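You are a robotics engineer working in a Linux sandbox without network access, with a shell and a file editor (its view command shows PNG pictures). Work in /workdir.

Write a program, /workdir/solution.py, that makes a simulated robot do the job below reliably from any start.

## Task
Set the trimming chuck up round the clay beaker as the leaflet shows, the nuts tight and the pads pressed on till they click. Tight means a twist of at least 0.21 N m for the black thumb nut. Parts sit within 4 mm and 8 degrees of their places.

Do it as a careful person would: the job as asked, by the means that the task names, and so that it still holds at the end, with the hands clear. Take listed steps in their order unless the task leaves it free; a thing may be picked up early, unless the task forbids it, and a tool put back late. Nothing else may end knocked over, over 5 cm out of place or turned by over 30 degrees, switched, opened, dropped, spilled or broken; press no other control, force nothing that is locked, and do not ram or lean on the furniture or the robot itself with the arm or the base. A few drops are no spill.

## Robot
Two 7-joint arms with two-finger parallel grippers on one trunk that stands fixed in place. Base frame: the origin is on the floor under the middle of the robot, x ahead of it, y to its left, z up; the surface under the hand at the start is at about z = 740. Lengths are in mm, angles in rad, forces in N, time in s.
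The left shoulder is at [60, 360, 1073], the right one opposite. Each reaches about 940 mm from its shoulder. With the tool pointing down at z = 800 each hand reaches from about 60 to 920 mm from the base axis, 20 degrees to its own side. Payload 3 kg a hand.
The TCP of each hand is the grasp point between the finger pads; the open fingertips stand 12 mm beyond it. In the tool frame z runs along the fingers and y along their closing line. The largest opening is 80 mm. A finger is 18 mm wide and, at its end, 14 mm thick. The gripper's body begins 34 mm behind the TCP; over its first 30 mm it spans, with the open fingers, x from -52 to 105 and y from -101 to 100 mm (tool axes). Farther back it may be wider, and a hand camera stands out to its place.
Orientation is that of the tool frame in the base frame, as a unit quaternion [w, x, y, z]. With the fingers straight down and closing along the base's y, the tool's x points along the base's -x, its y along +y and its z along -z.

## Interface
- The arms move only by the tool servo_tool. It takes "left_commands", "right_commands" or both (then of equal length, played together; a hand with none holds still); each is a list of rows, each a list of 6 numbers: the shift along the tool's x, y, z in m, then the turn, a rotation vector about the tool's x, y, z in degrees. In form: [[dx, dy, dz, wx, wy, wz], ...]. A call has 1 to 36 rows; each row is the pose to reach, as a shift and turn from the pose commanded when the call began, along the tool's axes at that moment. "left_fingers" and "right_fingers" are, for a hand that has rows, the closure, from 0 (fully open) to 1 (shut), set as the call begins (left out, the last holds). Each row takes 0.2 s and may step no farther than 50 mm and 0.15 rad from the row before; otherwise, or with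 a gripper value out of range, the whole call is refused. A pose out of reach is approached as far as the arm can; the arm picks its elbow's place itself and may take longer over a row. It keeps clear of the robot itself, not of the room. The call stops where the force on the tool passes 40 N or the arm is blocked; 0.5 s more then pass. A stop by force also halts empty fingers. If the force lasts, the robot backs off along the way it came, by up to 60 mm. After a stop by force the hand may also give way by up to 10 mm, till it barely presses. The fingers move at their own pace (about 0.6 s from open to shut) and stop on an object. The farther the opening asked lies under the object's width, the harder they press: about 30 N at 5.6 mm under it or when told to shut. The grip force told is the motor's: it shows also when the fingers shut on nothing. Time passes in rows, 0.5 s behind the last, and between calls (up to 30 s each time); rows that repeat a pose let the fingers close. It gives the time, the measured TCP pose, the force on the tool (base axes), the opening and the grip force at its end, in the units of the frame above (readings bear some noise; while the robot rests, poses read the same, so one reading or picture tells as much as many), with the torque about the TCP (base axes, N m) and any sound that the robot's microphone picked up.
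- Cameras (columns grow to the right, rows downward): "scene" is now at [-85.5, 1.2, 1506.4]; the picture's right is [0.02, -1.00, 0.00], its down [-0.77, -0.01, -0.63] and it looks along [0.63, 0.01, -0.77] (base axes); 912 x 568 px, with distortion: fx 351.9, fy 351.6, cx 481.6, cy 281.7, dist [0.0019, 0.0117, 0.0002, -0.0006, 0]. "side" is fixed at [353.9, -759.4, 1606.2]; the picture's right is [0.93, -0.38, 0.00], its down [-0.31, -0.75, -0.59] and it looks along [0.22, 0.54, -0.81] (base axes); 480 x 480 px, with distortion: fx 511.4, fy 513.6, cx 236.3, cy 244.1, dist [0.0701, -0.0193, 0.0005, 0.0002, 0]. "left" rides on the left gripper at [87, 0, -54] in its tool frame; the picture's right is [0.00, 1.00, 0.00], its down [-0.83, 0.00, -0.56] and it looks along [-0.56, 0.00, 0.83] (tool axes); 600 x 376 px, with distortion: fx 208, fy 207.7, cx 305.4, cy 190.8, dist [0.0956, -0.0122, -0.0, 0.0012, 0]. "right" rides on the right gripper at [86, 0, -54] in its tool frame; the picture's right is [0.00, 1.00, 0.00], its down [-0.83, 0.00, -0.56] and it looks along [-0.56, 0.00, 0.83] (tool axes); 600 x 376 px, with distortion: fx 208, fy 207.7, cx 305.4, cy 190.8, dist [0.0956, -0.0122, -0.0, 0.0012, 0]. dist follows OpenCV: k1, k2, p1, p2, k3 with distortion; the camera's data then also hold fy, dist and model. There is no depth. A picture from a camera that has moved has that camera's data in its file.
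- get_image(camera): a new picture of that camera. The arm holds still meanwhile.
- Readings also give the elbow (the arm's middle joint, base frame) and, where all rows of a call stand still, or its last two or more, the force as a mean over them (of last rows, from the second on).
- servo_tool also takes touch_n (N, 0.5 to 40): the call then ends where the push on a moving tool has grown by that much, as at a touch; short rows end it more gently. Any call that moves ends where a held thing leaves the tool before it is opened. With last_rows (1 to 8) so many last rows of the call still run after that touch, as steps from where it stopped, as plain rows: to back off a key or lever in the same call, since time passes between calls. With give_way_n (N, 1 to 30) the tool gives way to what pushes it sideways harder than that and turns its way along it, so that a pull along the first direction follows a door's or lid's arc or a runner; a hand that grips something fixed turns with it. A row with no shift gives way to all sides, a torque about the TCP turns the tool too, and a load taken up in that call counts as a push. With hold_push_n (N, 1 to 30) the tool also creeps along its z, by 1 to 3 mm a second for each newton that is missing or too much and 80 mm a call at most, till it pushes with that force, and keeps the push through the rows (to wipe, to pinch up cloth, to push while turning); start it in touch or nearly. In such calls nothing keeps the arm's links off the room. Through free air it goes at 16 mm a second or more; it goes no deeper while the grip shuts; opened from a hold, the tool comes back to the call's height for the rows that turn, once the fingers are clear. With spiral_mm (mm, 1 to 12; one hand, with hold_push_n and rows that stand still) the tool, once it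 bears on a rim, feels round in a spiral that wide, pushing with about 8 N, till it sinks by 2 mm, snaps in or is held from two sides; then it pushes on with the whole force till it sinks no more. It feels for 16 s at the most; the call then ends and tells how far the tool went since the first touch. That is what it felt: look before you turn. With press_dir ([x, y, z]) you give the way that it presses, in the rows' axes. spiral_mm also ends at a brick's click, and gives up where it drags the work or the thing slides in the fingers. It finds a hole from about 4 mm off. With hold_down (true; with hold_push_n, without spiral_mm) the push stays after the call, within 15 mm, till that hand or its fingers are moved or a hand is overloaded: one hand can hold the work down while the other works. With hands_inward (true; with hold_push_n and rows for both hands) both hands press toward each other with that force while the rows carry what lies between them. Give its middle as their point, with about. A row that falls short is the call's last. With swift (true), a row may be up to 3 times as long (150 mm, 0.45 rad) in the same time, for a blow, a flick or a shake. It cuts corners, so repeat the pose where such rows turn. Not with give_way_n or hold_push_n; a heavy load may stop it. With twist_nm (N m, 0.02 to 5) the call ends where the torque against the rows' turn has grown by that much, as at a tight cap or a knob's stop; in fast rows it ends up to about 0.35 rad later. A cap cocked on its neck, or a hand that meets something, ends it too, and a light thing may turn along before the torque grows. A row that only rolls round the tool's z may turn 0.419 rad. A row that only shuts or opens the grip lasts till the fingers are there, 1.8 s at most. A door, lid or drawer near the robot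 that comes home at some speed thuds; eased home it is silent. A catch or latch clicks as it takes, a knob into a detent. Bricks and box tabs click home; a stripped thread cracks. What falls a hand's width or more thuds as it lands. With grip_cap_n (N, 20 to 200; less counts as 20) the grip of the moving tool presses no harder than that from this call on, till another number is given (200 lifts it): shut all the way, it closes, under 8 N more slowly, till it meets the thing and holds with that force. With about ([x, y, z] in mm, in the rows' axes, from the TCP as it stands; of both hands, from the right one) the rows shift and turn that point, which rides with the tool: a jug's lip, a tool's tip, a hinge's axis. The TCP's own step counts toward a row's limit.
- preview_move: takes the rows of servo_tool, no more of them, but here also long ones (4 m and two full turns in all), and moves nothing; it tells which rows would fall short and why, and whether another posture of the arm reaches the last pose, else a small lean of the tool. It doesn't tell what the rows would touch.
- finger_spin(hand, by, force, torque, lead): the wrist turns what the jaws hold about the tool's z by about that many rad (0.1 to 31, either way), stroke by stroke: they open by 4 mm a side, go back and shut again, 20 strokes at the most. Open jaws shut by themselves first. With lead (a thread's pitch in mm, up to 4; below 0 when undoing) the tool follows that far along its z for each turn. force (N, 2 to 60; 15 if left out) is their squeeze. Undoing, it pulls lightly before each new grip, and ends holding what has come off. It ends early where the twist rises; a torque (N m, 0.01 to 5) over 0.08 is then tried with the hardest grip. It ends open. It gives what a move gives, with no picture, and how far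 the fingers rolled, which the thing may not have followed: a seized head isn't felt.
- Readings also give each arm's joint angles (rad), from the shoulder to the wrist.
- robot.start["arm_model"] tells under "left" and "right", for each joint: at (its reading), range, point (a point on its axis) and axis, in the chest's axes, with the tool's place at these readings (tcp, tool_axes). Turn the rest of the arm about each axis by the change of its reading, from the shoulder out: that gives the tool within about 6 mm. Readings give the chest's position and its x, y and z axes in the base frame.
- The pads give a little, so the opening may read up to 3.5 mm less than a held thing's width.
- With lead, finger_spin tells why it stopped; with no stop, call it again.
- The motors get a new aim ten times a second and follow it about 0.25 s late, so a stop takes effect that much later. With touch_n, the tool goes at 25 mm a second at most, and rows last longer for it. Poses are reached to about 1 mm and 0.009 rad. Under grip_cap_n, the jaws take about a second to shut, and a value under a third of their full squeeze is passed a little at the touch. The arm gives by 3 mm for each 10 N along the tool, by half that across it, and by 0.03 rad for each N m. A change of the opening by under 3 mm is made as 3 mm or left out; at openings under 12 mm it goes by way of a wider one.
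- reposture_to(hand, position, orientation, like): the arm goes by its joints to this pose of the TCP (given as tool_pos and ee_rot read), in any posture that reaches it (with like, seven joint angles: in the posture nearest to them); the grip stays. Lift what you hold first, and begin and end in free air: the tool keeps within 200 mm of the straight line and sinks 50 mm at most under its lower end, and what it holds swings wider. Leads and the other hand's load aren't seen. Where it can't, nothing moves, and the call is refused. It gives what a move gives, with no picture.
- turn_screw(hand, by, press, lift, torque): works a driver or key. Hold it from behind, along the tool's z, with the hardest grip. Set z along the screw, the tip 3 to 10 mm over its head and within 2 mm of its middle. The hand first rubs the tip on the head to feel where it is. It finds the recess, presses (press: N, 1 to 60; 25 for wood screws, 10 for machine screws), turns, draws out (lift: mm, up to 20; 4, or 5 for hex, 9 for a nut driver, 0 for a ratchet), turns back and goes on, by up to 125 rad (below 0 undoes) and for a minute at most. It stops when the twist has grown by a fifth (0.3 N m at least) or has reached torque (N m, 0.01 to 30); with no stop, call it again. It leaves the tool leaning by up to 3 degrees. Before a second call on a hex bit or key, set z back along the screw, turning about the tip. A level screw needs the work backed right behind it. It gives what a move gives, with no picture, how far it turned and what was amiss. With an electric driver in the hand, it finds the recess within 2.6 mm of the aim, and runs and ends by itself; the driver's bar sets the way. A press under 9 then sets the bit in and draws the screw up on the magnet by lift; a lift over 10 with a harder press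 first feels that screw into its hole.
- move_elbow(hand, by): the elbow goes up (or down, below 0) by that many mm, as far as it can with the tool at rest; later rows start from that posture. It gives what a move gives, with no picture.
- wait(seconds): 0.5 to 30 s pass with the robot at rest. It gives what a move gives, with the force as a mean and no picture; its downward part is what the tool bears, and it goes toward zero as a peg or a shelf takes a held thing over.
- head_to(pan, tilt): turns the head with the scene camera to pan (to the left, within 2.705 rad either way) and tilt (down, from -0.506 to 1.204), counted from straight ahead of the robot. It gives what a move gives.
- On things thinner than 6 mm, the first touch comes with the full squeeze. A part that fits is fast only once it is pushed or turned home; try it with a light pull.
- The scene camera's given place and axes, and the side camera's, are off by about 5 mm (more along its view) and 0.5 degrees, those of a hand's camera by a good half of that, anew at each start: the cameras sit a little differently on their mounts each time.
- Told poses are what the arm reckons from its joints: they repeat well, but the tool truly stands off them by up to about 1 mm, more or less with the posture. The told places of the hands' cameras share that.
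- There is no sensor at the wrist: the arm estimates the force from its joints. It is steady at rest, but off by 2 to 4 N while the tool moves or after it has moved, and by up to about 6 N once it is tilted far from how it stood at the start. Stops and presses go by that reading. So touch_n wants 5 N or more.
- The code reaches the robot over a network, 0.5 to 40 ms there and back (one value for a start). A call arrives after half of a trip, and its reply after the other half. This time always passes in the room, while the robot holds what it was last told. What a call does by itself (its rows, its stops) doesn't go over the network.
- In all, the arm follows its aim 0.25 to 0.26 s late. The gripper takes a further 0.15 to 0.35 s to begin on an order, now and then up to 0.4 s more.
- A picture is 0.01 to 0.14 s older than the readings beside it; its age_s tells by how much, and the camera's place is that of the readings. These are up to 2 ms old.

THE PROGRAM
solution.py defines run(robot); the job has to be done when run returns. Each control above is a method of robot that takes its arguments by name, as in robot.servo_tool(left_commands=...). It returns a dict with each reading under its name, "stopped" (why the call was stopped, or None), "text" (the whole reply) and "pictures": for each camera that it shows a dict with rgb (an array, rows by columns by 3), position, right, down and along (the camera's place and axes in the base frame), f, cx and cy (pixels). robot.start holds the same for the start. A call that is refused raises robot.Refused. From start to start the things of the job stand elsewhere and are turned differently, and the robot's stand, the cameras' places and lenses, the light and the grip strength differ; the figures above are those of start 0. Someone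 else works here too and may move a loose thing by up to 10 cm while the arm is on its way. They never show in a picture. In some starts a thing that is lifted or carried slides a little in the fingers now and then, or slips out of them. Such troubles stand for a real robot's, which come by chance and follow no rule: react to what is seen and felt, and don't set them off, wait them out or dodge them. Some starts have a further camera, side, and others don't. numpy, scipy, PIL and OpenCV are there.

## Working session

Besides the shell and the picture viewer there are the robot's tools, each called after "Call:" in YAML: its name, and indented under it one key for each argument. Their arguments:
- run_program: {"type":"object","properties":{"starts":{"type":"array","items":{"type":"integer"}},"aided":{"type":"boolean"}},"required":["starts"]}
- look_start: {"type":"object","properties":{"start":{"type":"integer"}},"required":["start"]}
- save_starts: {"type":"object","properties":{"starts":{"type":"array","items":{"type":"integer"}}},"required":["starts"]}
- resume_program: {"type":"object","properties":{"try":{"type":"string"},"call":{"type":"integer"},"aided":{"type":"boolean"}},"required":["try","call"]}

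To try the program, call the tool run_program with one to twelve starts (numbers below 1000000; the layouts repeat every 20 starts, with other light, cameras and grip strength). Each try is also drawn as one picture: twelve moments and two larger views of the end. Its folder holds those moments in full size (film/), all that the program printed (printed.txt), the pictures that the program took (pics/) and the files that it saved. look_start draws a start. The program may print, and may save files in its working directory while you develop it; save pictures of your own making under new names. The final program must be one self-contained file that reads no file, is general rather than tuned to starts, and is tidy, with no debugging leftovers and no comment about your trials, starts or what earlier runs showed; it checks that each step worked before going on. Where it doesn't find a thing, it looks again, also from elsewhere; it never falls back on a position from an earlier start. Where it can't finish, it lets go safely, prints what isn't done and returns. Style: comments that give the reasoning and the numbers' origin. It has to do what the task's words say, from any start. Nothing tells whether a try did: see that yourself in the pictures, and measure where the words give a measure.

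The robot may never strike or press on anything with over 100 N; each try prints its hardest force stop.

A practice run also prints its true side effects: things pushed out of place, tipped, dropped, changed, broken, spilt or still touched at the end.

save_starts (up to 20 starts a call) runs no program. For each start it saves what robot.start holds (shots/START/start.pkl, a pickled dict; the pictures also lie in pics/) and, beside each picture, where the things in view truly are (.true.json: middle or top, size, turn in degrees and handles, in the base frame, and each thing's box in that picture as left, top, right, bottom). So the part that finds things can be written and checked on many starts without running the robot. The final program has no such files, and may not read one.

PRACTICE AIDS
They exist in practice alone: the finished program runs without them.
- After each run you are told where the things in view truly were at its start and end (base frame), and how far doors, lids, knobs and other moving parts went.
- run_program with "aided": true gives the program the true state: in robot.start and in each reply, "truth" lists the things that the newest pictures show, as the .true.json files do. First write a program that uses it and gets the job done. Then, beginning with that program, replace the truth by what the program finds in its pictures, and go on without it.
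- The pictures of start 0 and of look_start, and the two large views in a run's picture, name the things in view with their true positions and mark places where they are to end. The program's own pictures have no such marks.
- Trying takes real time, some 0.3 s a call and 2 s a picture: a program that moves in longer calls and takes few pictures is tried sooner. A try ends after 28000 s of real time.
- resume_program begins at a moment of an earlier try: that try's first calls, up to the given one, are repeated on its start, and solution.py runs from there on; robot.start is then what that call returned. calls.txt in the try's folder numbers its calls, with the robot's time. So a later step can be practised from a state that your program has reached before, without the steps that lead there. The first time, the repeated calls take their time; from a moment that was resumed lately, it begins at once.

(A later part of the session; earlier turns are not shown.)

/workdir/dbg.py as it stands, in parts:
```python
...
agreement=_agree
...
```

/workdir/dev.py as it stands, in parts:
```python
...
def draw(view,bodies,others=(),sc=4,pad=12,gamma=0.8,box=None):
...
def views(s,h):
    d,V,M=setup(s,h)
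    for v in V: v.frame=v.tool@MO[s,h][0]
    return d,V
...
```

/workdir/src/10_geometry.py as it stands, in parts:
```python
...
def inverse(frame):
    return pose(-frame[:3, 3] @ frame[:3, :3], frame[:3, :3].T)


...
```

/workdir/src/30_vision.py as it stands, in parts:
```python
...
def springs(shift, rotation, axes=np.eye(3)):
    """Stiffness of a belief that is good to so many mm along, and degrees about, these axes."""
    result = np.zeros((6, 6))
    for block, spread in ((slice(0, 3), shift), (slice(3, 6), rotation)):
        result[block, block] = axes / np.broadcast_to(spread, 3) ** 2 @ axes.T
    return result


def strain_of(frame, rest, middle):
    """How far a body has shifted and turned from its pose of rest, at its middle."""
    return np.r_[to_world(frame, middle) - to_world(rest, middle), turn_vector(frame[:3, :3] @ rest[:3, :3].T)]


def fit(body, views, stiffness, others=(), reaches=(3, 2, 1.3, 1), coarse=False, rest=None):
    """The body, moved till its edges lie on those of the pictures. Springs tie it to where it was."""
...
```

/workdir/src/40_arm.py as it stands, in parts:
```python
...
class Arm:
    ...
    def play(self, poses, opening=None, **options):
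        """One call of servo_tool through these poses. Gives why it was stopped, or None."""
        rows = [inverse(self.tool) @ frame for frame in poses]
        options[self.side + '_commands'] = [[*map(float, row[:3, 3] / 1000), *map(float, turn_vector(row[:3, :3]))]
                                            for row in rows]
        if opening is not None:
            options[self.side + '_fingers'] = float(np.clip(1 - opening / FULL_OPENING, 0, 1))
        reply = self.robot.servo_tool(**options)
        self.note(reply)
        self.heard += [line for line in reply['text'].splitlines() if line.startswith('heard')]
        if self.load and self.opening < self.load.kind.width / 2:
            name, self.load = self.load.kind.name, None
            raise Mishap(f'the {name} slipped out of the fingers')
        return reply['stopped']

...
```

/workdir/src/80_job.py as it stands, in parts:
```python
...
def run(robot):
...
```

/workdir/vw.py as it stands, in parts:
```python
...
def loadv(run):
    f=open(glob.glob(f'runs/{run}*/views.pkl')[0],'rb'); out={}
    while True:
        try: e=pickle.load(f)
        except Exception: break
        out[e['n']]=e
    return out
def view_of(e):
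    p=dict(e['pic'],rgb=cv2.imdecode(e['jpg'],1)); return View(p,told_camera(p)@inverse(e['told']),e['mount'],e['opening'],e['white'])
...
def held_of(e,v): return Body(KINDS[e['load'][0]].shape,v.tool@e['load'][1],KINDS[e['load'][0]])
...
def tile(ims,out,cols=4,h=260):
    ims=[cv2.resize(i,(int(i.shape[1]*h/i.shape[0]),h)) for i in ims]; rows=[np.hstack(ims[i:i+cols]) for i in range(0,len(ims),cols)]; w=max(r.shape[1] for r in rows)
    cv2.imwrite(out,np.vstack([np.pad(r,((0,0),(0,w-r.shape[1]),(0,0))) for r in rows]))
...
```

Call:
run_program:
  starts: [14]
  aided: true

```text
start 14: the program ran to its end; ended at 1681 s after 1053 calls; force stops 0; side effects: none; picture: runs/014_start14/film.png
truly, at the start (base frame, mm): chuck plate middle [615.0, 25.0, 789.0], turned -90.0 degrees; chuck jaw middle [684.0, 213.0, 761.0], turned 150.0 degrees; nylon washer middle [630.0, -145.0, 766.0], turned -90.0 degrees; steel chuck post middle [705.0, -165.0, 787.0], turned -90.0 degrees; chuck jaw middle [549.0, 251.0, 761.0], turned -107.0 degrees; nylon washer middle [630.0, -195.0, 766.0], turned -90.0 degrees; steel chuck post middle [705.0, -220.0, 787.0], turned -90.0 degrees; chuck jaw middle [710.0, 357.0, 761.0], turned -23.0 degrees; nylon washer middle [630.0, -245.0, 766.0], turned -90.0 degrees; steel chuck post middle [705.0, -275.0, 787.0], turned -90.0 degrees; cork mat middle [485.0, 205.0, 758.0], turned -90.0 degrees; wooden centring cone middle [469.0, 344.0, 771.0], turned 134.0 degrees; upturned clay beaker middle [572.0, 446.0, 784.0], turned 173.0 degrees; brass trimming spinner middle [470.0, 110.0, 762.0], turned -90.0 degrees; black thumb nut middle [456.0, -104.0, 760.0], turned -174.0 degrees; rubber pad middle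 [513.0, -172.0, 765.0], turned -155.0 degrees
truly, at the end (base frame, mm): chuck plate middle [615.0, 26.0, 789.0], turned -90.0 degrees; chuck jaw middle [579.0, 89.0, 791.0], turned 121.0 degrees; nylon washer middle [709.0, 25.0, 802.0], turned -91.0 degrees; steel chuck post middle [658.0, 26.0, 817.0], turned -73.0 degrees; chuck jaw middle [580.0, -36.0, 791.0], turned -120.0 degrees; nylon washer middle [569.0, 108.0, 802.0], turned -92.0 degrees; steel chuck post middle [595.0, -11.0, 817.0], turned -91.0 degrees; chuck jaw middle [687.0, 26.0, 791.0], turned -1.0 degrees; nylon washer middle [567.0, -56.0, 802.0], turned -60.0 degrees; steel chuck post middle [594.0, 64.0, 817.0], turned -90.0 degrees; cork mat middle [615.0, 25.0, 788.0], turned -88.0 degrees; wooden centring cone middle [615.0, 25.0, 813.0], turned 147.0 degrees; upturned clay beaker middle [615.0, 25.0, 838.0], turned 175.0 degrees; brass trimming spinner middle [614.0, 26.0, 886.0], turned -90.0 degrees; black thumb nut middle [709.0, 25.0, 812.0], turned 168.0 degrees; rubber pad middle [594.0, 64.0, 849.0], turned -153.0 degrees
Trying again: the jaw is not where it was.
The chuck is set up.
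calls [1053, 142] cpu 94
```

View /workdir/runs/014_start14/film.png

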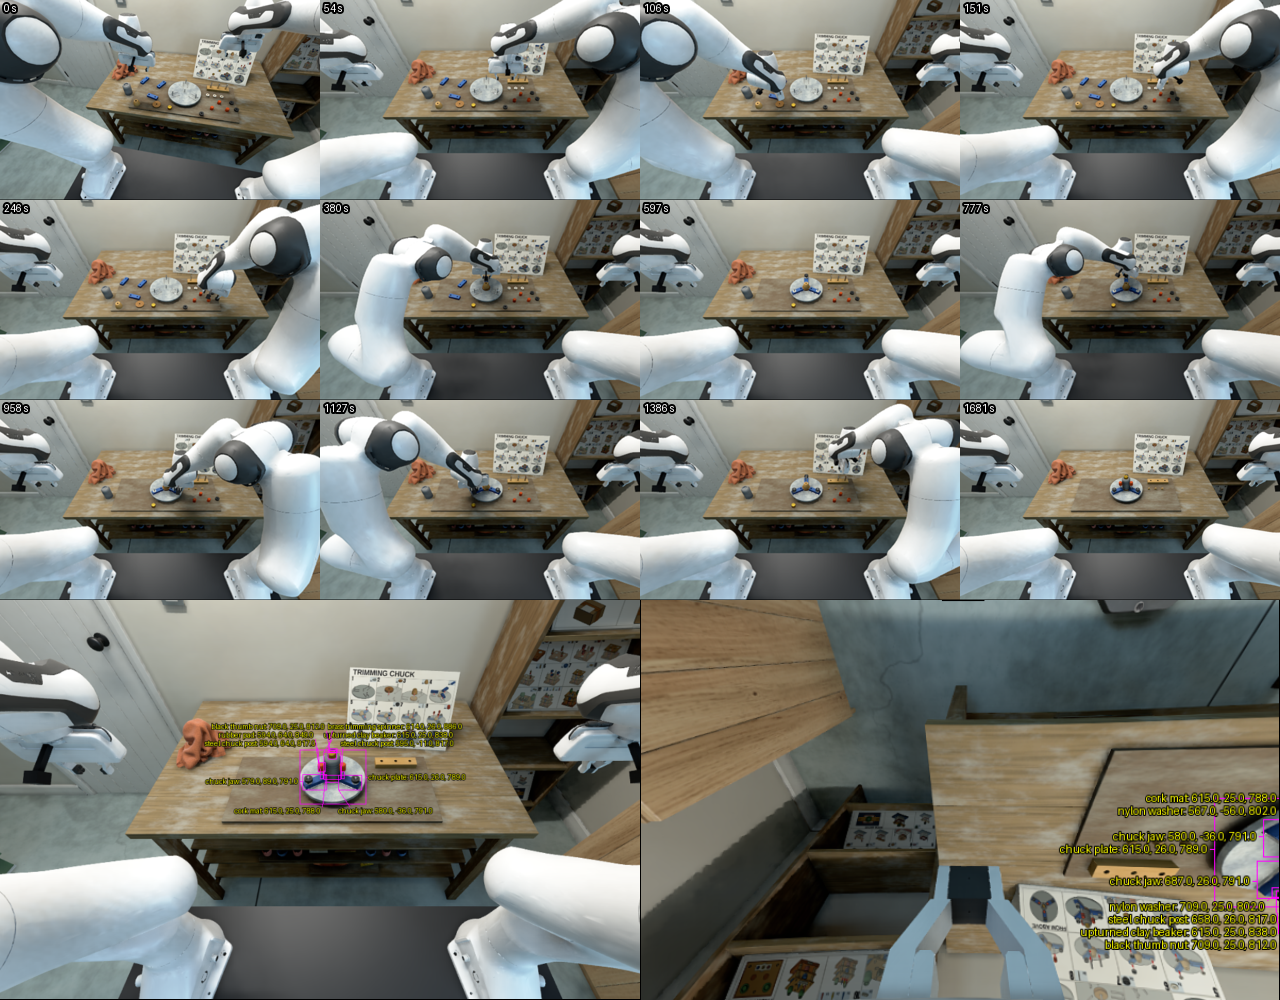

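```bash
cd /workdir
grep -v '^ *[0-9]* *\. ' runs/014_start14/log.txt | sed -n '/move_toward/,$p' | grep -v 'move_toward\|> confirm\|> put\|^ *[0-9]*  = ' | cut -c1-150 | sed -n '20,200p'
```

```text
 251    = 0.90 jaw[655.4 318.  760.8] t0
 251   !! Mishap('the jaw is not where it was')
 251  !! Mishap('the jaw is not where it was')
 251 > take_stock
 251  > take left jaw at [655.4 318.  760.8] cost 1.2 lean 0 b 0 open 40 to [687.5  25.4 782.3]
 254   last look 0.91 jaw[655.9 317.9 760.7] t0
 264   chuck plate [-0.7  0.6 -0.4 -0.   0.  -0.1] a0.68
 264   hold [-0.4  0.   0.   0.1 -0.1 -0.1] a0.83 o0.95 truth [ 1.3  0.1 -0.7] tilt 0.2/1
 267   chuck plate [ 0.1 -0.1  0.1 -0.   0.   0. ] a0.66
 267   hold [-0.  -0.   0.   0.1 -0.1 -0. ] a0.83 o0.95 truth [ 1.1  0.8 -0.6] tilt 0.2/0
 273   chuck plate [ 0.2 -0.1  0.1  0.1 -0.  -0.1] a0.47
 273   = jaw[686.9  26.3 790.7] t0 0.87@782 0.40@785 0.34@789 0.26@792
 273  > take left jaw at [549.6 251.2 760.8] cost 1.3 lean 0 b 0 open 40 to [579.2 -36.5 782. ]
 278   last look 0.91 jaw[549.7 250.5 760.7] t0
 288   chuck plate [ 0.3 -0.4 -0.3  0.  -0.   0.4] a0.73
 288   hold [-0.2 -0.   0.2  0.1 -0.2 -0.1] a0.86 o0.96 truth [ 0.1 -0.1 -1.2] tilt 0.3/0
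 291   chuck plate [-0.3 -0.   0.3 -0.  -0.  -0. ] a0.75
 291   hold [-0.  -0.   0.   0.1 -0.  -0. ] a0.86 o0.96 truth [ 0.4 -1.1 -0.5] tilt 0.3/1
 298   chuck plate [ 0.1 -0.  -0.1 -0.  -0.1 -0.1] a0.47
 298   = jaw[580.4 -36.5 790.5] t0 0.85@782 0.40@785 0.37@789 0.30@792
 298  > take left jaw at [684.4 213.4 760.7] cost 1.2 lean 0 b 0 open 40 to [579.2  87.1 781.8]
 303   last look 0.92 jaw[684.9 213.2 760.6] t0
 313   chuck plate [ 0.4  0.4  0.1  0.   0.  -0.2] a0.69
 313   hold [-0.1 -0.  -0.5 -0.1 -0.1 -0. ] a0.89 o0.96 truth [ 1.3 -0.3  0.2] tilt 0.4/0
 316   chuck plate [-0.5 -0.3 -0.3 -0.   0.  -0.1] a0.69
 316   hold [-0.   0.   0.  -0.1  0.  -0. ] a0.89 o0.96 truth [ 0.6 -0.6 -0.5] tilt 0.3/0
 323   chuck plate [-0.1  0.2  0.2 -0.  -0.   0.4] a0.60
 323   = jaw[579.   87.8 790.6] t0 0.88@782 0.38@785 0.30@789 0.22@792
 323  > take right washer at [ 630.6 -145.2  765.7] cost 1.6 lean 5 b 5 open 36 to [709.4  26.  800.2]
 329   last look 0.74 washer[ 630.8 -145.1  765.7] t0
 339   chuck plate [-0.7 -0.1  0.1  0.   0.  -0.1] a0.63
 339   hold [-0.2  0.  -0.1  0.   0.5 -0. ] a0.59 o0.31 truth [0.4 0.3 0. ] tilt 0.2/0
 342   chuck plate [-0.2 -0.1  0.2  0.   0.   0. ] a0.63
 342   hold [-0.1  0.1  0.1  0.  -0.2 -0. ] a0.60 o0.29 truth [ 0.8 -0.3  0.2] tilt 0.1/0
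 348   chuck plate [-0.  -0.1  0.2 -0.  -0.   0.1] a0.62
 348   = washer[708.6  25.9 802.3] t0 0.73@801 0.39@804 0.26@807 0.26@811
 348  > take right washer at [ 630.6 -245.   765.7] cost 1.4 lean 0 b 0 open 36 to [567.6 -56.8 800.3]
 353   last look 0.80 washer[ 630.8 -244.7  765.7] t0
 363   chuck plate [ 0.7  0.3 -0.5  0.  -0.  -0.1] a0.78
 363   hold [-0.3 -0.  -0.3  0.   0.4 -0. ] a0.57 o0.44 truth [ 0.7  0.3 -0.8] tilt 0.2/0
 366   chuck plate [ 0.1  0.  -0.1  0.  -0.  -0.1] a0.78
 366   hold [-0.1  0.1  0.  -0.  -0.2  0. ] a0.57 o0.51 truth [ 1.1  0.3 -0.1] tilt 0.1/0
 372   chuck plate [ 0.  -0.  -0.   0.   0.  -0.1] a0.74
 372   = washer[568.4 -56.6 801.3] t0 0.68@800 0.43@803 0.22@807 0.22@810
 372  > take right washer at [ 630.5 -195.   765.7] cost 2.2 lean 0 b 0 open 36 to [567.7 107.  799.8]
 377   last look 0.79 washer[ 630.8 -194.9  765.7] t0
 387   chuck plate [-0.4 -0.5  0.2 -0.1 -0.1 -0.5] a0.67
 387   hold [-0.2  0.   0.1  0.   0.7 -0. ] a0.62 o0.35 truth [ 0.6 -0.2 -0.6] tilt 0.6/1
 390   chuck plate [ 0.1  0.   0.3 -0.1 -0.  -0.1] a0.68
 390   hold [-0.1  0.   0.1  0.  -0.  -0. ] a0.62 o0.40 truth [ 0.4  0.3 -0.5] tilt 0.4/1
 396   chuck plate [ 0.1  0.  -0.  -0.  -0.  -0. ] a0.68
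 396   = washer[568.1 106.9 801.5] t0 0.71@800 0.41@803 0.19@807 0.17@810
 396  > take right thumb nut at [ 456.6 -103.9  760.3] cost 1.5 lean 0 b 0 open 41 to [709.   24.3 811.7]
 401   last look 0.74 thumb nut[ 456.8 -103.8  760.4] t0
 411   chuck plate [-0.5  0.5 -0.1 -0.   0.   0.5] a0.74
 411   hold [-0.1 -0.  -0.2 -0.  -0.   0. ] a0.66 o0.82 truth [0.2 0.1 0. ] tilt 0.1/0
 414   chuck plate [ 0.2  0.2 -0.  -0.   0.  -0. ] a0.75
 414   hold [-0.  0.  0.  0.  0. -0.] a0.64 o0.75 truth [0.8 0.4 0.3] tilt 0.4/0
 420   chuck plate [ 0.1 -0.3 -0.1  0.   0.  -0.1] a0.73
 420   = thumb nut[708.9  25.3 819.9] t0 0.69@812 0.65@812 0.26@818 0.24@822
 420 > tighten thumb nut[708.9  25.3 819.9] t0 thumb nut@[708.8  25.3 811.4]
 426  chuck plate [-0.5  0.4 -0.1  0.   0.  -0. ] a0.75
 542  chuck plate [ 0.2  0.  -0.2  0.   0.  -0.1] a0.75
 542  > take right thumb nut at [ 584.5 -309.1  760.3] cost 1.3 lean 0 b 0 open 41 to [566.8 -55.6 810.7]
 548   last look 0.70 thumb nut[ 584.6 -309.2  760.3] t0
 558   chuck plate [ 0.8 -0.6  0.1  0.   0.   0.3] a0.77
 558   hold [-0.7 -0.1 -0.8 -0.   0.7  0. ] a0.65 o0.85 
 561   chuck plate [ 0.1  0.2  0.2  0.1  0.  -0.1] a0.79
 561   hold [-0.2  0.2  0.1 -0.   0.1  0. ] a0.61 o0.83 
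 567   chuck plate [ 0.1 -0.2 -0.   0.   0.  -0.1] a0.72
 567   = thumb nut[568.1 -55.9 819.7] t0 0.68@811 0.65@812 0.28@818 0.28@821
 567 > tighten thumb nut[568.1 -55.9 819.7] t0 thumb nut@[567.9 -56.2 810.8]
 572  chuck plate [ 0.   0.  -0.2 -0.1 -0.   0.1] a0.65
 662  chuck plate [ 0.4 -0.4  0.1 -0.   0.   0.1] a0.65
 662  > take right thumb nut at [ 528.5 -334.   760.3] cost 1.9 lean 0 b 0 open 41 to [568.3 106.5 810.7]
 667   last look 0.64 thumb nut[ 528.8 -333.8  760.4] t0
 677   chuck plate [-0.7 -0.6  0.4 -0.  -0.  -0.3] a0.56
 677   hold [-0.1  0.  -0.1 -0.  -0.2 -0. ] a0.69 o0.87 
 680   chuck plate [-0.1  0.2  0.1 -0.  -0.1  0.4] a0.55
 680   hold [-0.1 -0.   0.  -0.  -0.1 -0. ] a0.69 o0.84 
 686   chuck plate [-0.2 -0.2 -0.  -0.   0.  -0.8] a0.56
 686   = thumb nut[568.4 106.2 819.3] t0 0.72@811 0.72@812 0.22@818 0.25@822
 686 > tighten thumb nut[568.4 106.2 819.3] t0 thumb nut@[568.4 106.7 811. ]
 693  chuck plate [ 0.5  0.8 -0.6 -0.   0.   0.1] a0.70
 817  chuck plate [ 0.1  0.7 -0.1 -0.  -0.  -0.4] a0.69
 817  > take right post at [ 705.7 -164.7  787. ] cost 0.5 lean 0 b 0 open 22 to [657.9  26.4 781.6]
 823   last look 0.65 post[ 705.5 -164.9  787. ] t0
 833   chuck plate [-0.3 -0.5  0.4 -0.   0.   0.5] a0.71 jaw [ 0.1 -0.4  0.2 -0.   0.   0.5] a0.86
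 833   hold [-0.2 -0.  -0.2  0.1 -0.4  0. ] a0.56 o0.63 truth [ 1.  -0.4 -0. ] tilt 0.4/0
 836   chuck plate [-0.2  0.1  0.2 -0.   0.   0. ] a0.69 jaw [-0.2  0.1  0.1 -0.   0.   0.2] a0.82
 836   hold [-0.  -0.1  0.   0.  -0.1  0. ] a0.47 o0.59 truth [ 0.7 -0.1  0.7] tilt 0.2/0
 842   chuck plate [ 0.1 -0.1 -0.3 -0.  -0.   0. ] a0.65
 842   = post[658.5  26.  816.6] t0 0.62@782 0.51@785 0.48@789 0.48@792
 842  > take right post at [ 705.6 -220.1  787. ] cost 0.3 lean 0 b 0 open 22 to [594.3 -10.8 781.7]
 847   last look 0.33 post[ 705.7 -220.2  787. ] t0
 847   > inspect post[ 705.6 -220.1  787. ] t0
 854    = 0.57 post[ 705.3 -220.1  787. ] t0
 865   chuck plate [-0.2  0.2  0.3  0.  -0.  -0.3] a0.73 jaw [ 0.2  0.1  0.2  0.  -0.1  0.2] a0.87
 865   hold [-0.3 -0.1 -0.6  0.1 -0.9  0. ] a0.49 o0.54 truth [ 0.3 -0.1  0.6] tilt 0.6/0
 868   chuck plate [ 0.2 -0.2 -0.1  0.  -0.  -0.1] a0.72 jaw [ 0.3 -0.1 -0.2  0.  -0.1 -0.1] a0.83
 868   hold [ 0.  -0.  -0.   0.2  0.   0. ] a0.56 o0.48 truth [ 0.5 -0.1 -0.1] tilt 0.6/0
 874   chuck plate [-0.3 -0.1 -0.2  0.  -0.   0.2] a0.70
 874   = post[594.6 -11.1 816.5] t0 0.56@782 0.47@785 0.45@789 0.40@792
 874  > take right post at [ 705.5 -274.7  787. ] cost 0.7 lean 0 b 0 open 22 to [594.3  63.3 781.5]
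 879   last look 0.40 post[ 705.6 -275.3  787. ] t0
 879   > inspect post[ 705.5 -274.7  787. ] t0
 885    = 0.54 post[ 705.6 -275.1  787. ] t0
 896   chuck plate [ 0.4 -0.3  0.4  0.   0.   0.3] a0.76 jaw [ 0.3 -0.   0.4  0.  -0.  -0.2] a0.80
 896   hold [-0.2  0.1 -0.6 -0.  -0.7 -0. ] a0.56 o0.68 truth [ 0.8 -0.8  0.5] tilt 0.5/0
 899   chuck plate [-0.   0.1  0.1 -0.   0.  -0. ] a0.74 jaw [-0.1 -0.2  0.1 -0.   0.  -0.4] a0.75
 899   hold [ 0.   0.  -0.1 -0.  -0.   0. ] a0.59 o0.62 truth [ 0.3 -0.3  0.9] tilt 0.2/0
 905   chuck plate [ 0.1  0.1 -0.3 -0.   0.  -0.1] a0.74
 905   = post[595.2  63.2 816.7] t1 0.59@782 0.51@785 0.50@789 0.49@792
 905  > take right pad at [ 572.4 -223.9  765.1] cost 1.0 lean 0 b 0 open 35 to [658.5  25.9 836.7]
 910   last look 0.79 pad[ 572.8 -223.9  765.1] t0
 920   chuck plate [-0.2  0.2  0.  -0.   0.  -0. ] a0.69 post [-0.1  0.1  0.  -0.3  0.2 -0. ] a0.61
 920   hold [ -0.6   0.    0.3   0.  -17.5   0. ] a0.60 o0.95 
 923   chuck plate [ 0.1  0.1 -0.2 -0.  -0.  -0. ] a0.71 post [ 0.2  0.1 -0.2  0.1 -0.2 -0. ] a0.60
 923   hold [ 0.3 -0.1 -0.2 -0.1 11.6 -0. ] a0.50 o0.95 
 926   chuck plate [ 0.2 -0.1  0.1 -0.  -0.   0. ] a0.69 post [-0.  -0.5  0.1 -0.2  0.4  0. ] a0.55
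 926   hold [-0.6 -0.1  0.1 -0.   0.6 -0. ] a0.53 o0.95 
 932   chuck plate [ 0.  -0.   0.1 -0.   0.  -0.1] a0.66
 932   = pad[658.3  26.6 849.9] t0 0.64@837 0.55@839 0.31@844 0.26@847
 932 > click_home pad[658.3  26.6 849.9] t0
 939  > take right pad at [ 517.6 -273.   765.1] cost 0.8 lean 0 b 0 open 35 to [595.  -11.  836.9]
 943   last look 0.80 pad[ 517.7 -273.2  765. ] t0
 953   chuck plate [ 0.  -0.1  0.   0.  -0.   0. ] a0.73 post [ 0.1 -0.2 -0.   0.1 -0.4  0. ] a0.62
 953   hold [ -0.7  -0.    0.3   0.  -17.3   0. ] a0.59 o0.96 
 956   chuck plate [-0.1  0.3 -0.1  0.   0.  -0.1] a0.76 post [-0.2  0.4 -0.1  0.  -0.3 -0.1] a0.60
 956   hold [ 0.2 -0.  -0.3 -0.  12.2 -0. ] a0.55 o0.94 
 959   chuck plate [-0.1 -0.1 -0.1  0.  -0.   0.1] a0.73 post [-0.   0.2 -0.2  0.1 -0.5  0.1] a0.61
 959   hold [-0.3 -0.  -0.1 -0.  -0.2 -0. ] a0.54 o0.95 
 965   chuck plate [ 0.1  0.1  0.   0.   0.  -0. ] a0.68
 965   = pad[595.  -10.5 849.8] t0 0.64@837 0.59@839 0.34@844 0.33@847
 965 > click_home pad[595.  -10.5 849.8] t0
 972  > take right pad at [ 513.5 -171.6  765. ] cost 1.2 lean 0 b 0 open 35 to [594.7  63.3 836.6]
 976   last look 0.79 pad[ 513.7 -171.9  765. ] t0
 986   chuck plate [ 0.  -0.2  0.3 -0.   0.   0.1] a0.71 post [-0.  -0.5  0.3 -0.1  0.3  0.1] a0.61
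 986   hold [-0.1 -0.2  0.3 -0.   1.1  0. ] a0.35 o0.92 truth [ 0.8  0.3 -0.5] tilt 1.4/0
 989   chuck plate [-0.1 -0.1 -0.  -0.   0.  -0. ] a0.70 post [-0.2 -0.2 -0.   0.  -0.1 -0. ] a0.61
 989   hold [-0.5  0.1  0.3  0.  -0.2 -0. ] a0.63 o0.95 truth [ 0.2  0.1 -0.7] tilt 0.4/2
 995   chuck plate [ 0.1  0.2  0.1 -0.   0.  -0.1] a0.71
 995   = pad[595.1  63.7 850.1] t0 0.64@837 0.53@839 0.29@844 0.23@847
 995 > click_home pad[595.1  63.7 850.1] t0
1002  > take left beaker at [572.2 446.2 783.9] cost 1.8 lean 10 b 10 open 69.5 to [615.1  25.7 794.1]
1007   last look 0.72 beaker[572.1 446.4 783.9] t0
1017   chuck plate [-0.1  0.6 -0.6  0.   0.   0.1] a0.80
1017   hold [ 0.4  0.1  0.2 -0.2  0.  -0. ] a0.70 o0.64 truth [ 1.1  0.6 -0.8] tilt 0.1/0
1020   chuck plate [ 0.1  0.  -0.2  0.   0.  -0. ] a0.79
1020   hold [ 0.  0. -0. -0.  0.  0.] a0.71 o0.63 truth [ 0.6  0.2 -0.7] tilt 0.1/0
1027   chuck plate [0.1 0.2 0.2 0.  0.1 0. ] a0.65
1027   = beaker[615.5  25.7 837.6] t0 0.64@794 0.35@797 0.38@800 0.28@804
1027  > take left spinner at [470.4 110.5 761.7] cost 1.2 lean 0 b 0 open 40 to [615.3  25.6 875.6]
1032   last look 0.75 spinner[470.9 109.8 761.7] t0
1042   chuck plate [ 0.2 -0.1  0.   0.  -0.  -0. ] a0.69 beaker [-0.3 -0.2  0.4 -0.3  0.2 -0. ] a0.67
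1042   hold [-0.   0.   0.2  0.   0.1  0. ] a0.65 o0.94 truth [ 1.  -0.9 -0.9] tilt 0.1/0
1045   chuck plate [ 0.  -0.1  0.   0.  -0.   0. ] a0.70 beaker [ 0.2 -0.2  0.3 -0.2 -0.2  0. ] a0.73
1045   hold [-0.1  0.   0.1  0.1 -0.   0. ] a0.65 o0.95 truth [ 1.5 -0.8 -0.5] tilt 0.3/0
1051   chuck plate [ 0.1 -0.   0.2  0.  -0.  -0.1] a0.71
1051   = spinner[615.2  26.  886. ] t1 0.55@876 0.21@880 0.29@883
```

```bash
cd /workdir && export OMP_NUM_THREADS=1 OPENBLAS_NUM_THREADS=1 && python - <<'E'
from vw import *
E=loadv('014'); ims=[]
for n in (920,953,986,989):
    e=E[n]; v=view_of(e); h=held_of(e,v)
    f=fit(h,[v],springs((1,.5,1),(.5,2,.5),v.tool[:3,:3]))
    print(n,strain_of(inverse(v.tool)@f.frame,e['load'][1],h.shape.middle),agreement(h,[v]),agreement(f,[v]),e['load'][1][:3,3],e['opening'])
    ims+=[draw(v,[f],sc=6,pad=10,gamma=.6)]
tile(ims,'tmp/a.png',4,400)
E
L=runs/014_start14/log.txt; sed -n '/^ 427/,/^ 441/p;/^ 500/,/^ 541/p' $L | cut -c1-175 | sed 's/ \. servo//;s/_fingers//;s/.grip_cap_n.: 200,//' ; sed -n '/^ 927/,/^ 939/p' $L | cut -c1-175
```

```text
920 [-0.52 -0.19 -0.26 -0.05  0.47  0.  ] 0.23173187894604302 0.29255440226514745 [-0.63  0.   16.19] 19.9
953 [-0.22 -0.13 -0.15 -0.04  1.25  0.  ] 0.25694404462224096 0.3296615489049459 [ 0.03  0.   16.51] 20.2
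986 [-0.21 -0.14  0.31 -0.03  1.11  0.  ] 0.27752892245809685 0.35291150044972186 [-0.23  0.   15.73] 19.9
989 [-0.55  0.15  0.3   0.01 -0.21 -0.  ] 0.5867916463828659 0.6243758866515842 [-0.12 -0.15 16.02] 22.9
 427  l 6 t606 [707.4  24.9 821.7] F [ 0.9 -1.4  1.3] Tz0.25 w39.3 y8.02 {'touch_n': 9} 
 428  l 2 t607 [708.6  25.7 822.8] F [ 0.6 -2.   0.3] Tz0.08 w39.3 y7.57  
 429  l 1 t608 [708.6  25.7 822.7] F [ 0.6 -1.9  0.5] Tz0.10 w30.0 y7.57 { 'left': 1.0} 
 430  l 20 t615 [708.5  25.5 822.1] F [ 0.9 -1.7  2. ] Tz0.28 w30.0 y-152.46 {'twist_nm': 0.3} 
 431  l 1 t616 [708.5  25.8 820.9] F [ 0.3 -1.8 -0.8] Tz0.11 w39.1 y-152.46 {'left': 0.51} 
 432  l 21 t621 [707.9  26.  822.5] F [ 0.4 -2.   0.2] Tz0.17 w39.1 y8.14  
 433  l 2 t622 [708.6  25.7 822.5] F [ 0.1 -2.3  0.1] Tz0.10 w39.1 y7.45  
 434  l 1 t623 [708.6  25.8 822.5] F [-0.4 -2.1  1.3] Tz0.11 w27.5 y7.45 { 'left': 1.0} 
 435  l 20 t628 [708.3  25.5 821.7] F [-0.2 -1.1  4.5] Tz0.14 w27.1 y-152.34 {'twist_nm': 0.3} 
 436  l 1 t629 [708.1  25.4 820.6] F [ 0.1 -0.8  2.1] Tz0.14 w39.1 y-152.34 {'left': 0.51} 
 437  l 21 t634 [708.3  26.4 822.5] F [ 0.7 -1.5 -0.5] Tz0.20 w39.1 y7.91  
 438  l 2 t635 [708.5  25.5 822.5] F [ 0.8 -1.  -0.8] Tz0.09 w39.1 y7.68  
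 439  l 1 t636 [708.5  25.7 822.5] F [ 0.7 -0.2 -0.6] Tz0.07 w29.0 y7.68 { 'left': 1.0} 
 440  l 20 t643 [708.4  25.7 821.9] F [1.1 0.1 3.6] Tz0.22 w29.0 y-152.59 {'twist_nm': 0.3} 
 441  l 1 t644 [707.6  25.4 821. ] F [ 0.9 -1.1  0.6] Tz0.19 w38.9 y-152.59 {'left': 0.51} 
 500  l 2 t774 [707.8  26.4 822.1] F [ 0.8 -1.5  1.1] Tz0.08 w29.0 y-25.41  
 501  l 2 t775 [707.9  26.4 822.1] F [ 1.3 -1.3  0.4] Tz0.08 w29.0 y-28.38  
 502  l 2 t776 [707.9  26.4 822.1] F [ 0.1 -1.9 -0.3] Tz0.14 w29.0 y-31.58  
 503  l 2 t776 [707.9  26.5 822. ] F [ 0.6 -1.4 -0.3] Tz0.28 w29.0 y-34.55  
 504  l 2 t777 [707.9  26.5 822. ] F [ 0.2 -1.7 -0.1] Tz0.34 w29.0 y-37.56  
 505  l 2 t778 [708.   26.6 822. ] F [-0.2 -1.9  0.3] Tz0.17 w29.0 y-40.35  
 506  l 2 t779 [708.   26.6 822. ] F [-1.1  1.4  0.6] Tz0.10 w29.0 y-43.33  
 507  l 2 t780 [708.   26.6 822. ] F [-1.1  1.4  1.1] Tz0.10 w29.0 y-46.31  
 508  l 2 t781 [708.1  26.6 822. ] F [-0.9  1.5  0.9] Tz0.20 w29.0 y-49.29  
 509  l 2 t782 [708.1  26.6 822. ] F [-0.5  2.3 -0.1] Tz0.28 w29.0 y-52.31  
 510  l 1 t783 [708.1  26.  822.1] F [ 0.4 -1.6 -0.9] Tz0.04 w39.1 y-52.31 {'left': 0.51} 
 511  l 8 t785 [708.7  25.7 821.7] F [ 0.7 -0.2 -0.1] Tz0.10 w39.1 y7.57  
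 512  l 2 t786 [707.6  25.8 822.6] F [ 0.7 -0.6  0.2] Tz0.11 w39.1 y7.34  
 513  l 1 t787 [707.6  25.6 822.5] F [ 1.3 -1.2  0.2] Tz0.14 w27.9 y7.34 { 'left': 1.0} 
 514  l 20 t792 [709.8  26.4 822.1] F [ 3.3 -2.2  0.2] Tz0.04 w27.7 y-151.87 {'twist_nm': 0.3} 
 515  l 1 t794 [708.7  26.5 820.9] F [ 0.2 -1.4 -0.2] Tz0.08 w38.6 y-151.87 {'left': 0.51} 
 516  l 20 t798 [708.6  25.7 822.9] F [ 0.9 -1.2  0.6] Tz0.11 w38.6 y7.80  
 517  l 2 t799 [707.9  25.  822.8] F [ 1.  -1.4 -0.3] Tz0.22 w38.6 y7.57  
 518  l 1 t800 [708.2  25.7 821.7] F [1.  0.1 0.4] Tz0.24 w29.0 y7.57 { 'left': 1.0} 
 519  l 20 t803 [708.6  25.6 821.3] F [-1.3 -0.3  2.6] Tz0.01 w28.3 y-98.44 {'twist_nm': 0.3} ['stopped in row 15 (left hand): the torque grew by the amount asked; the
 520  l 1 t804 [708.8  26.2 821.6] F [ 0.1 -1.9  0.7] Tz0.16 w39.3 y-97.87 {'left': 0.51} 
 521  l 14 t808 [708.3  25.5 822.2] F [ 0.5 -1.1 -0.4] Tz0.29 w39.3 y7.91  
 522  l 2 t809 [708.4  25.8 822. ] F [ 0.6 -0.9 -0.3] Tz0.30 w39.3 y7.68  
 523  l 1 t810 [708.4  25.6 822.1] F [ 0.5 -2.4  0.9] Tz0.17 w29.0 y7.68 { 'left': 1.0} 
 524  l 2 t811 [708.4  25.6 822. ] F [ 1.7 -2.8  0.2] Tz0.16 w29.0 y5.04  
 525  l 2 t812 [708.4  25.6 822. ] F [-0.8  0.4  0.6] Tz0.42 w29.0 y1.95  
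 526  l 2 t812 [708.4  25.6 821.9] F [ 1.  -1.1 -0.1] Tz0.30 w29.0 y-0.92  
 527  l 2 t813 [708.4  25.6 821.9] F [ 2.1 -1.8  0.4] Tz0.42 w29.0 y-4.01  
 528  l 2 t814 [708.5  25.6 821.9] F [ 0.  -2.8  1.4] Tz0.34 w29.0 y-6.77  
 529  l 2 t815 [708.5  25.6 821.8] F [ 1.6 -3.2  1.2] Tz0.42 w29.0 y-9.87  
 530  l 2 t816 [708.6  25.6 821.8] F [ 0.5 -3.1  1.2] Tz0.24 w29.0 y-12.97  
 531  l 2 t817 [708.6  25.6 821.8] F [ 1.3 -1.3  0.1] Tz0.23 w29.0 y-15.98  
 532  l 2 t818 [708.6  25.6 821.7] F [ 0.9 -1.2 -0.8] Tz0.33 w28.8 y-19.00  
 533  l 2 t819 [708.7  25.5 821.7] F [ 1.1 -2.1 -0.5] Tz0.26 w28.3 y-22.26  
 534  l 2 t820 [708.1  25.8 821.7] F [ 1.  -1.9 -0.6] Tz0.15 w28.1 y-25.41  
 535  l 2 t821 [708.2  25.8 821.7] F [ 1.6 -2.2  0.5] Tz0.11 w27.5 y-28.38  
 536  l 2 t822 [708.2  25.9 821.7] F [1.  0.7 0.6] Tz0.29 w27.3 y-31.43  
 537  l 2 t822 [708.2  25.8 821.7] F [ 1.  -1.   0.1] Tz0.60 w27.1 y-33.61  
 538  l 1 t823 [708.3  25.8 821.7] F [ 1.  -0.5  0.3] Tz0.14 w39.1 y-34.55 {'left': 0.51} 
 539  l 6 t825 [708.3  26.  823. ] F [ 0.4 -1.1  0.5] Tz0.23 w39.1 y7.80  
 540  l 3 t826 [708.1  25.8 851.9] F [ 0.6 -1.2  0. ] Tz0.01 w39.1 y7.80  
 541  l 2 t828 [708.1  25.7 852.1] F [ 0.5 -1.1  0.2] Tz0.02 w60.1 y7.80 {'left': 0.25} 
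 927   . servo r 2 t1489 [658.6  25.  870.6] F [0.2 1.3 0.4] Tz-0.09 w22.7 y-233.02  
 928   . servo r 13 t1492 [658.9  25.6 853.9] F [0.9 0.8 6.5] Tz0.03 w22.7 y-233.02 {'hold_push_n': 7} 
 929   . servo r 1 t1494 [658.8  25.4 853.8] F [ 1.1  0.6 -0.3] Tz-0.11 w30.7 y-233.02 {'right_fingers': 0.61} 
 930   . servo r 4 t1495 [658.5  24.8 880.1] F [ 2.   0.3 -1.3] Tz-0.22 w30.7 y-232.92  
 930  > confirm right pad@[658.7  25.9 836.7]
 931   . servo r 2 t1496 [658.5  24.8 880.2] F [ 2.1  0.4 -1.4] Tz-0.22 w47.7 y-232.92 {'right_fingers': 0.4} 
 932   . pic 125 right
 932   chuck plate [ 0.  -0.   0.1 -0.   0.  -0.1] a0.66
 932   = pad[658.3  26.6 849.9] t0 0.64@837 0.55@839 0.31@844 0.26@847
 932  = pad[658.3  26.6 849.9] t0
 932 > click_home pad[658.3  26.6 849.9] t0
 933  . servo r 1 t1498 [658.4  24.6 899.4] F [ 2.  -0.2 -0.9] Tz-0.19 w47.7 y-232.92  
 934  . servo r 2 t1499 [658.   26.5 900.9] F [ 1.6  0.  -0.7] Tz-0.06 w0.0 y-240.00 {'right_fingers': 1.0} 
 935  . servo r 1 t1500 [658.2  26.3 894.8] F [ 2.4 -1.2 -0.2] Tz0.10 w0.0 y-240.00  
 936  . servo r 3 t1501 [658.9  27.7 878.6] F [1.7 0.  2.1] Tz-0.05 w0.0 y-240.00  
 937  . servo r 25 t1506 [661.2  29.8 874.8] F [-2.2 -1.8 29.4] Tz-0.02 w0.0 y-240.00 {'hold_push_n': 30} ['heard: snap']
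 938  . servo r 4 t1508 [655.9  24.6 882.3] F [1.8 2.7 1.1] Tz-0.29 w0.0 y-240.00  
 939  . servo r 3 t1509 [658.3  27.1 899.8] F [ 2.3 -0.4 -0.4] Tz-0.10 w0.0 y-240.00  
```

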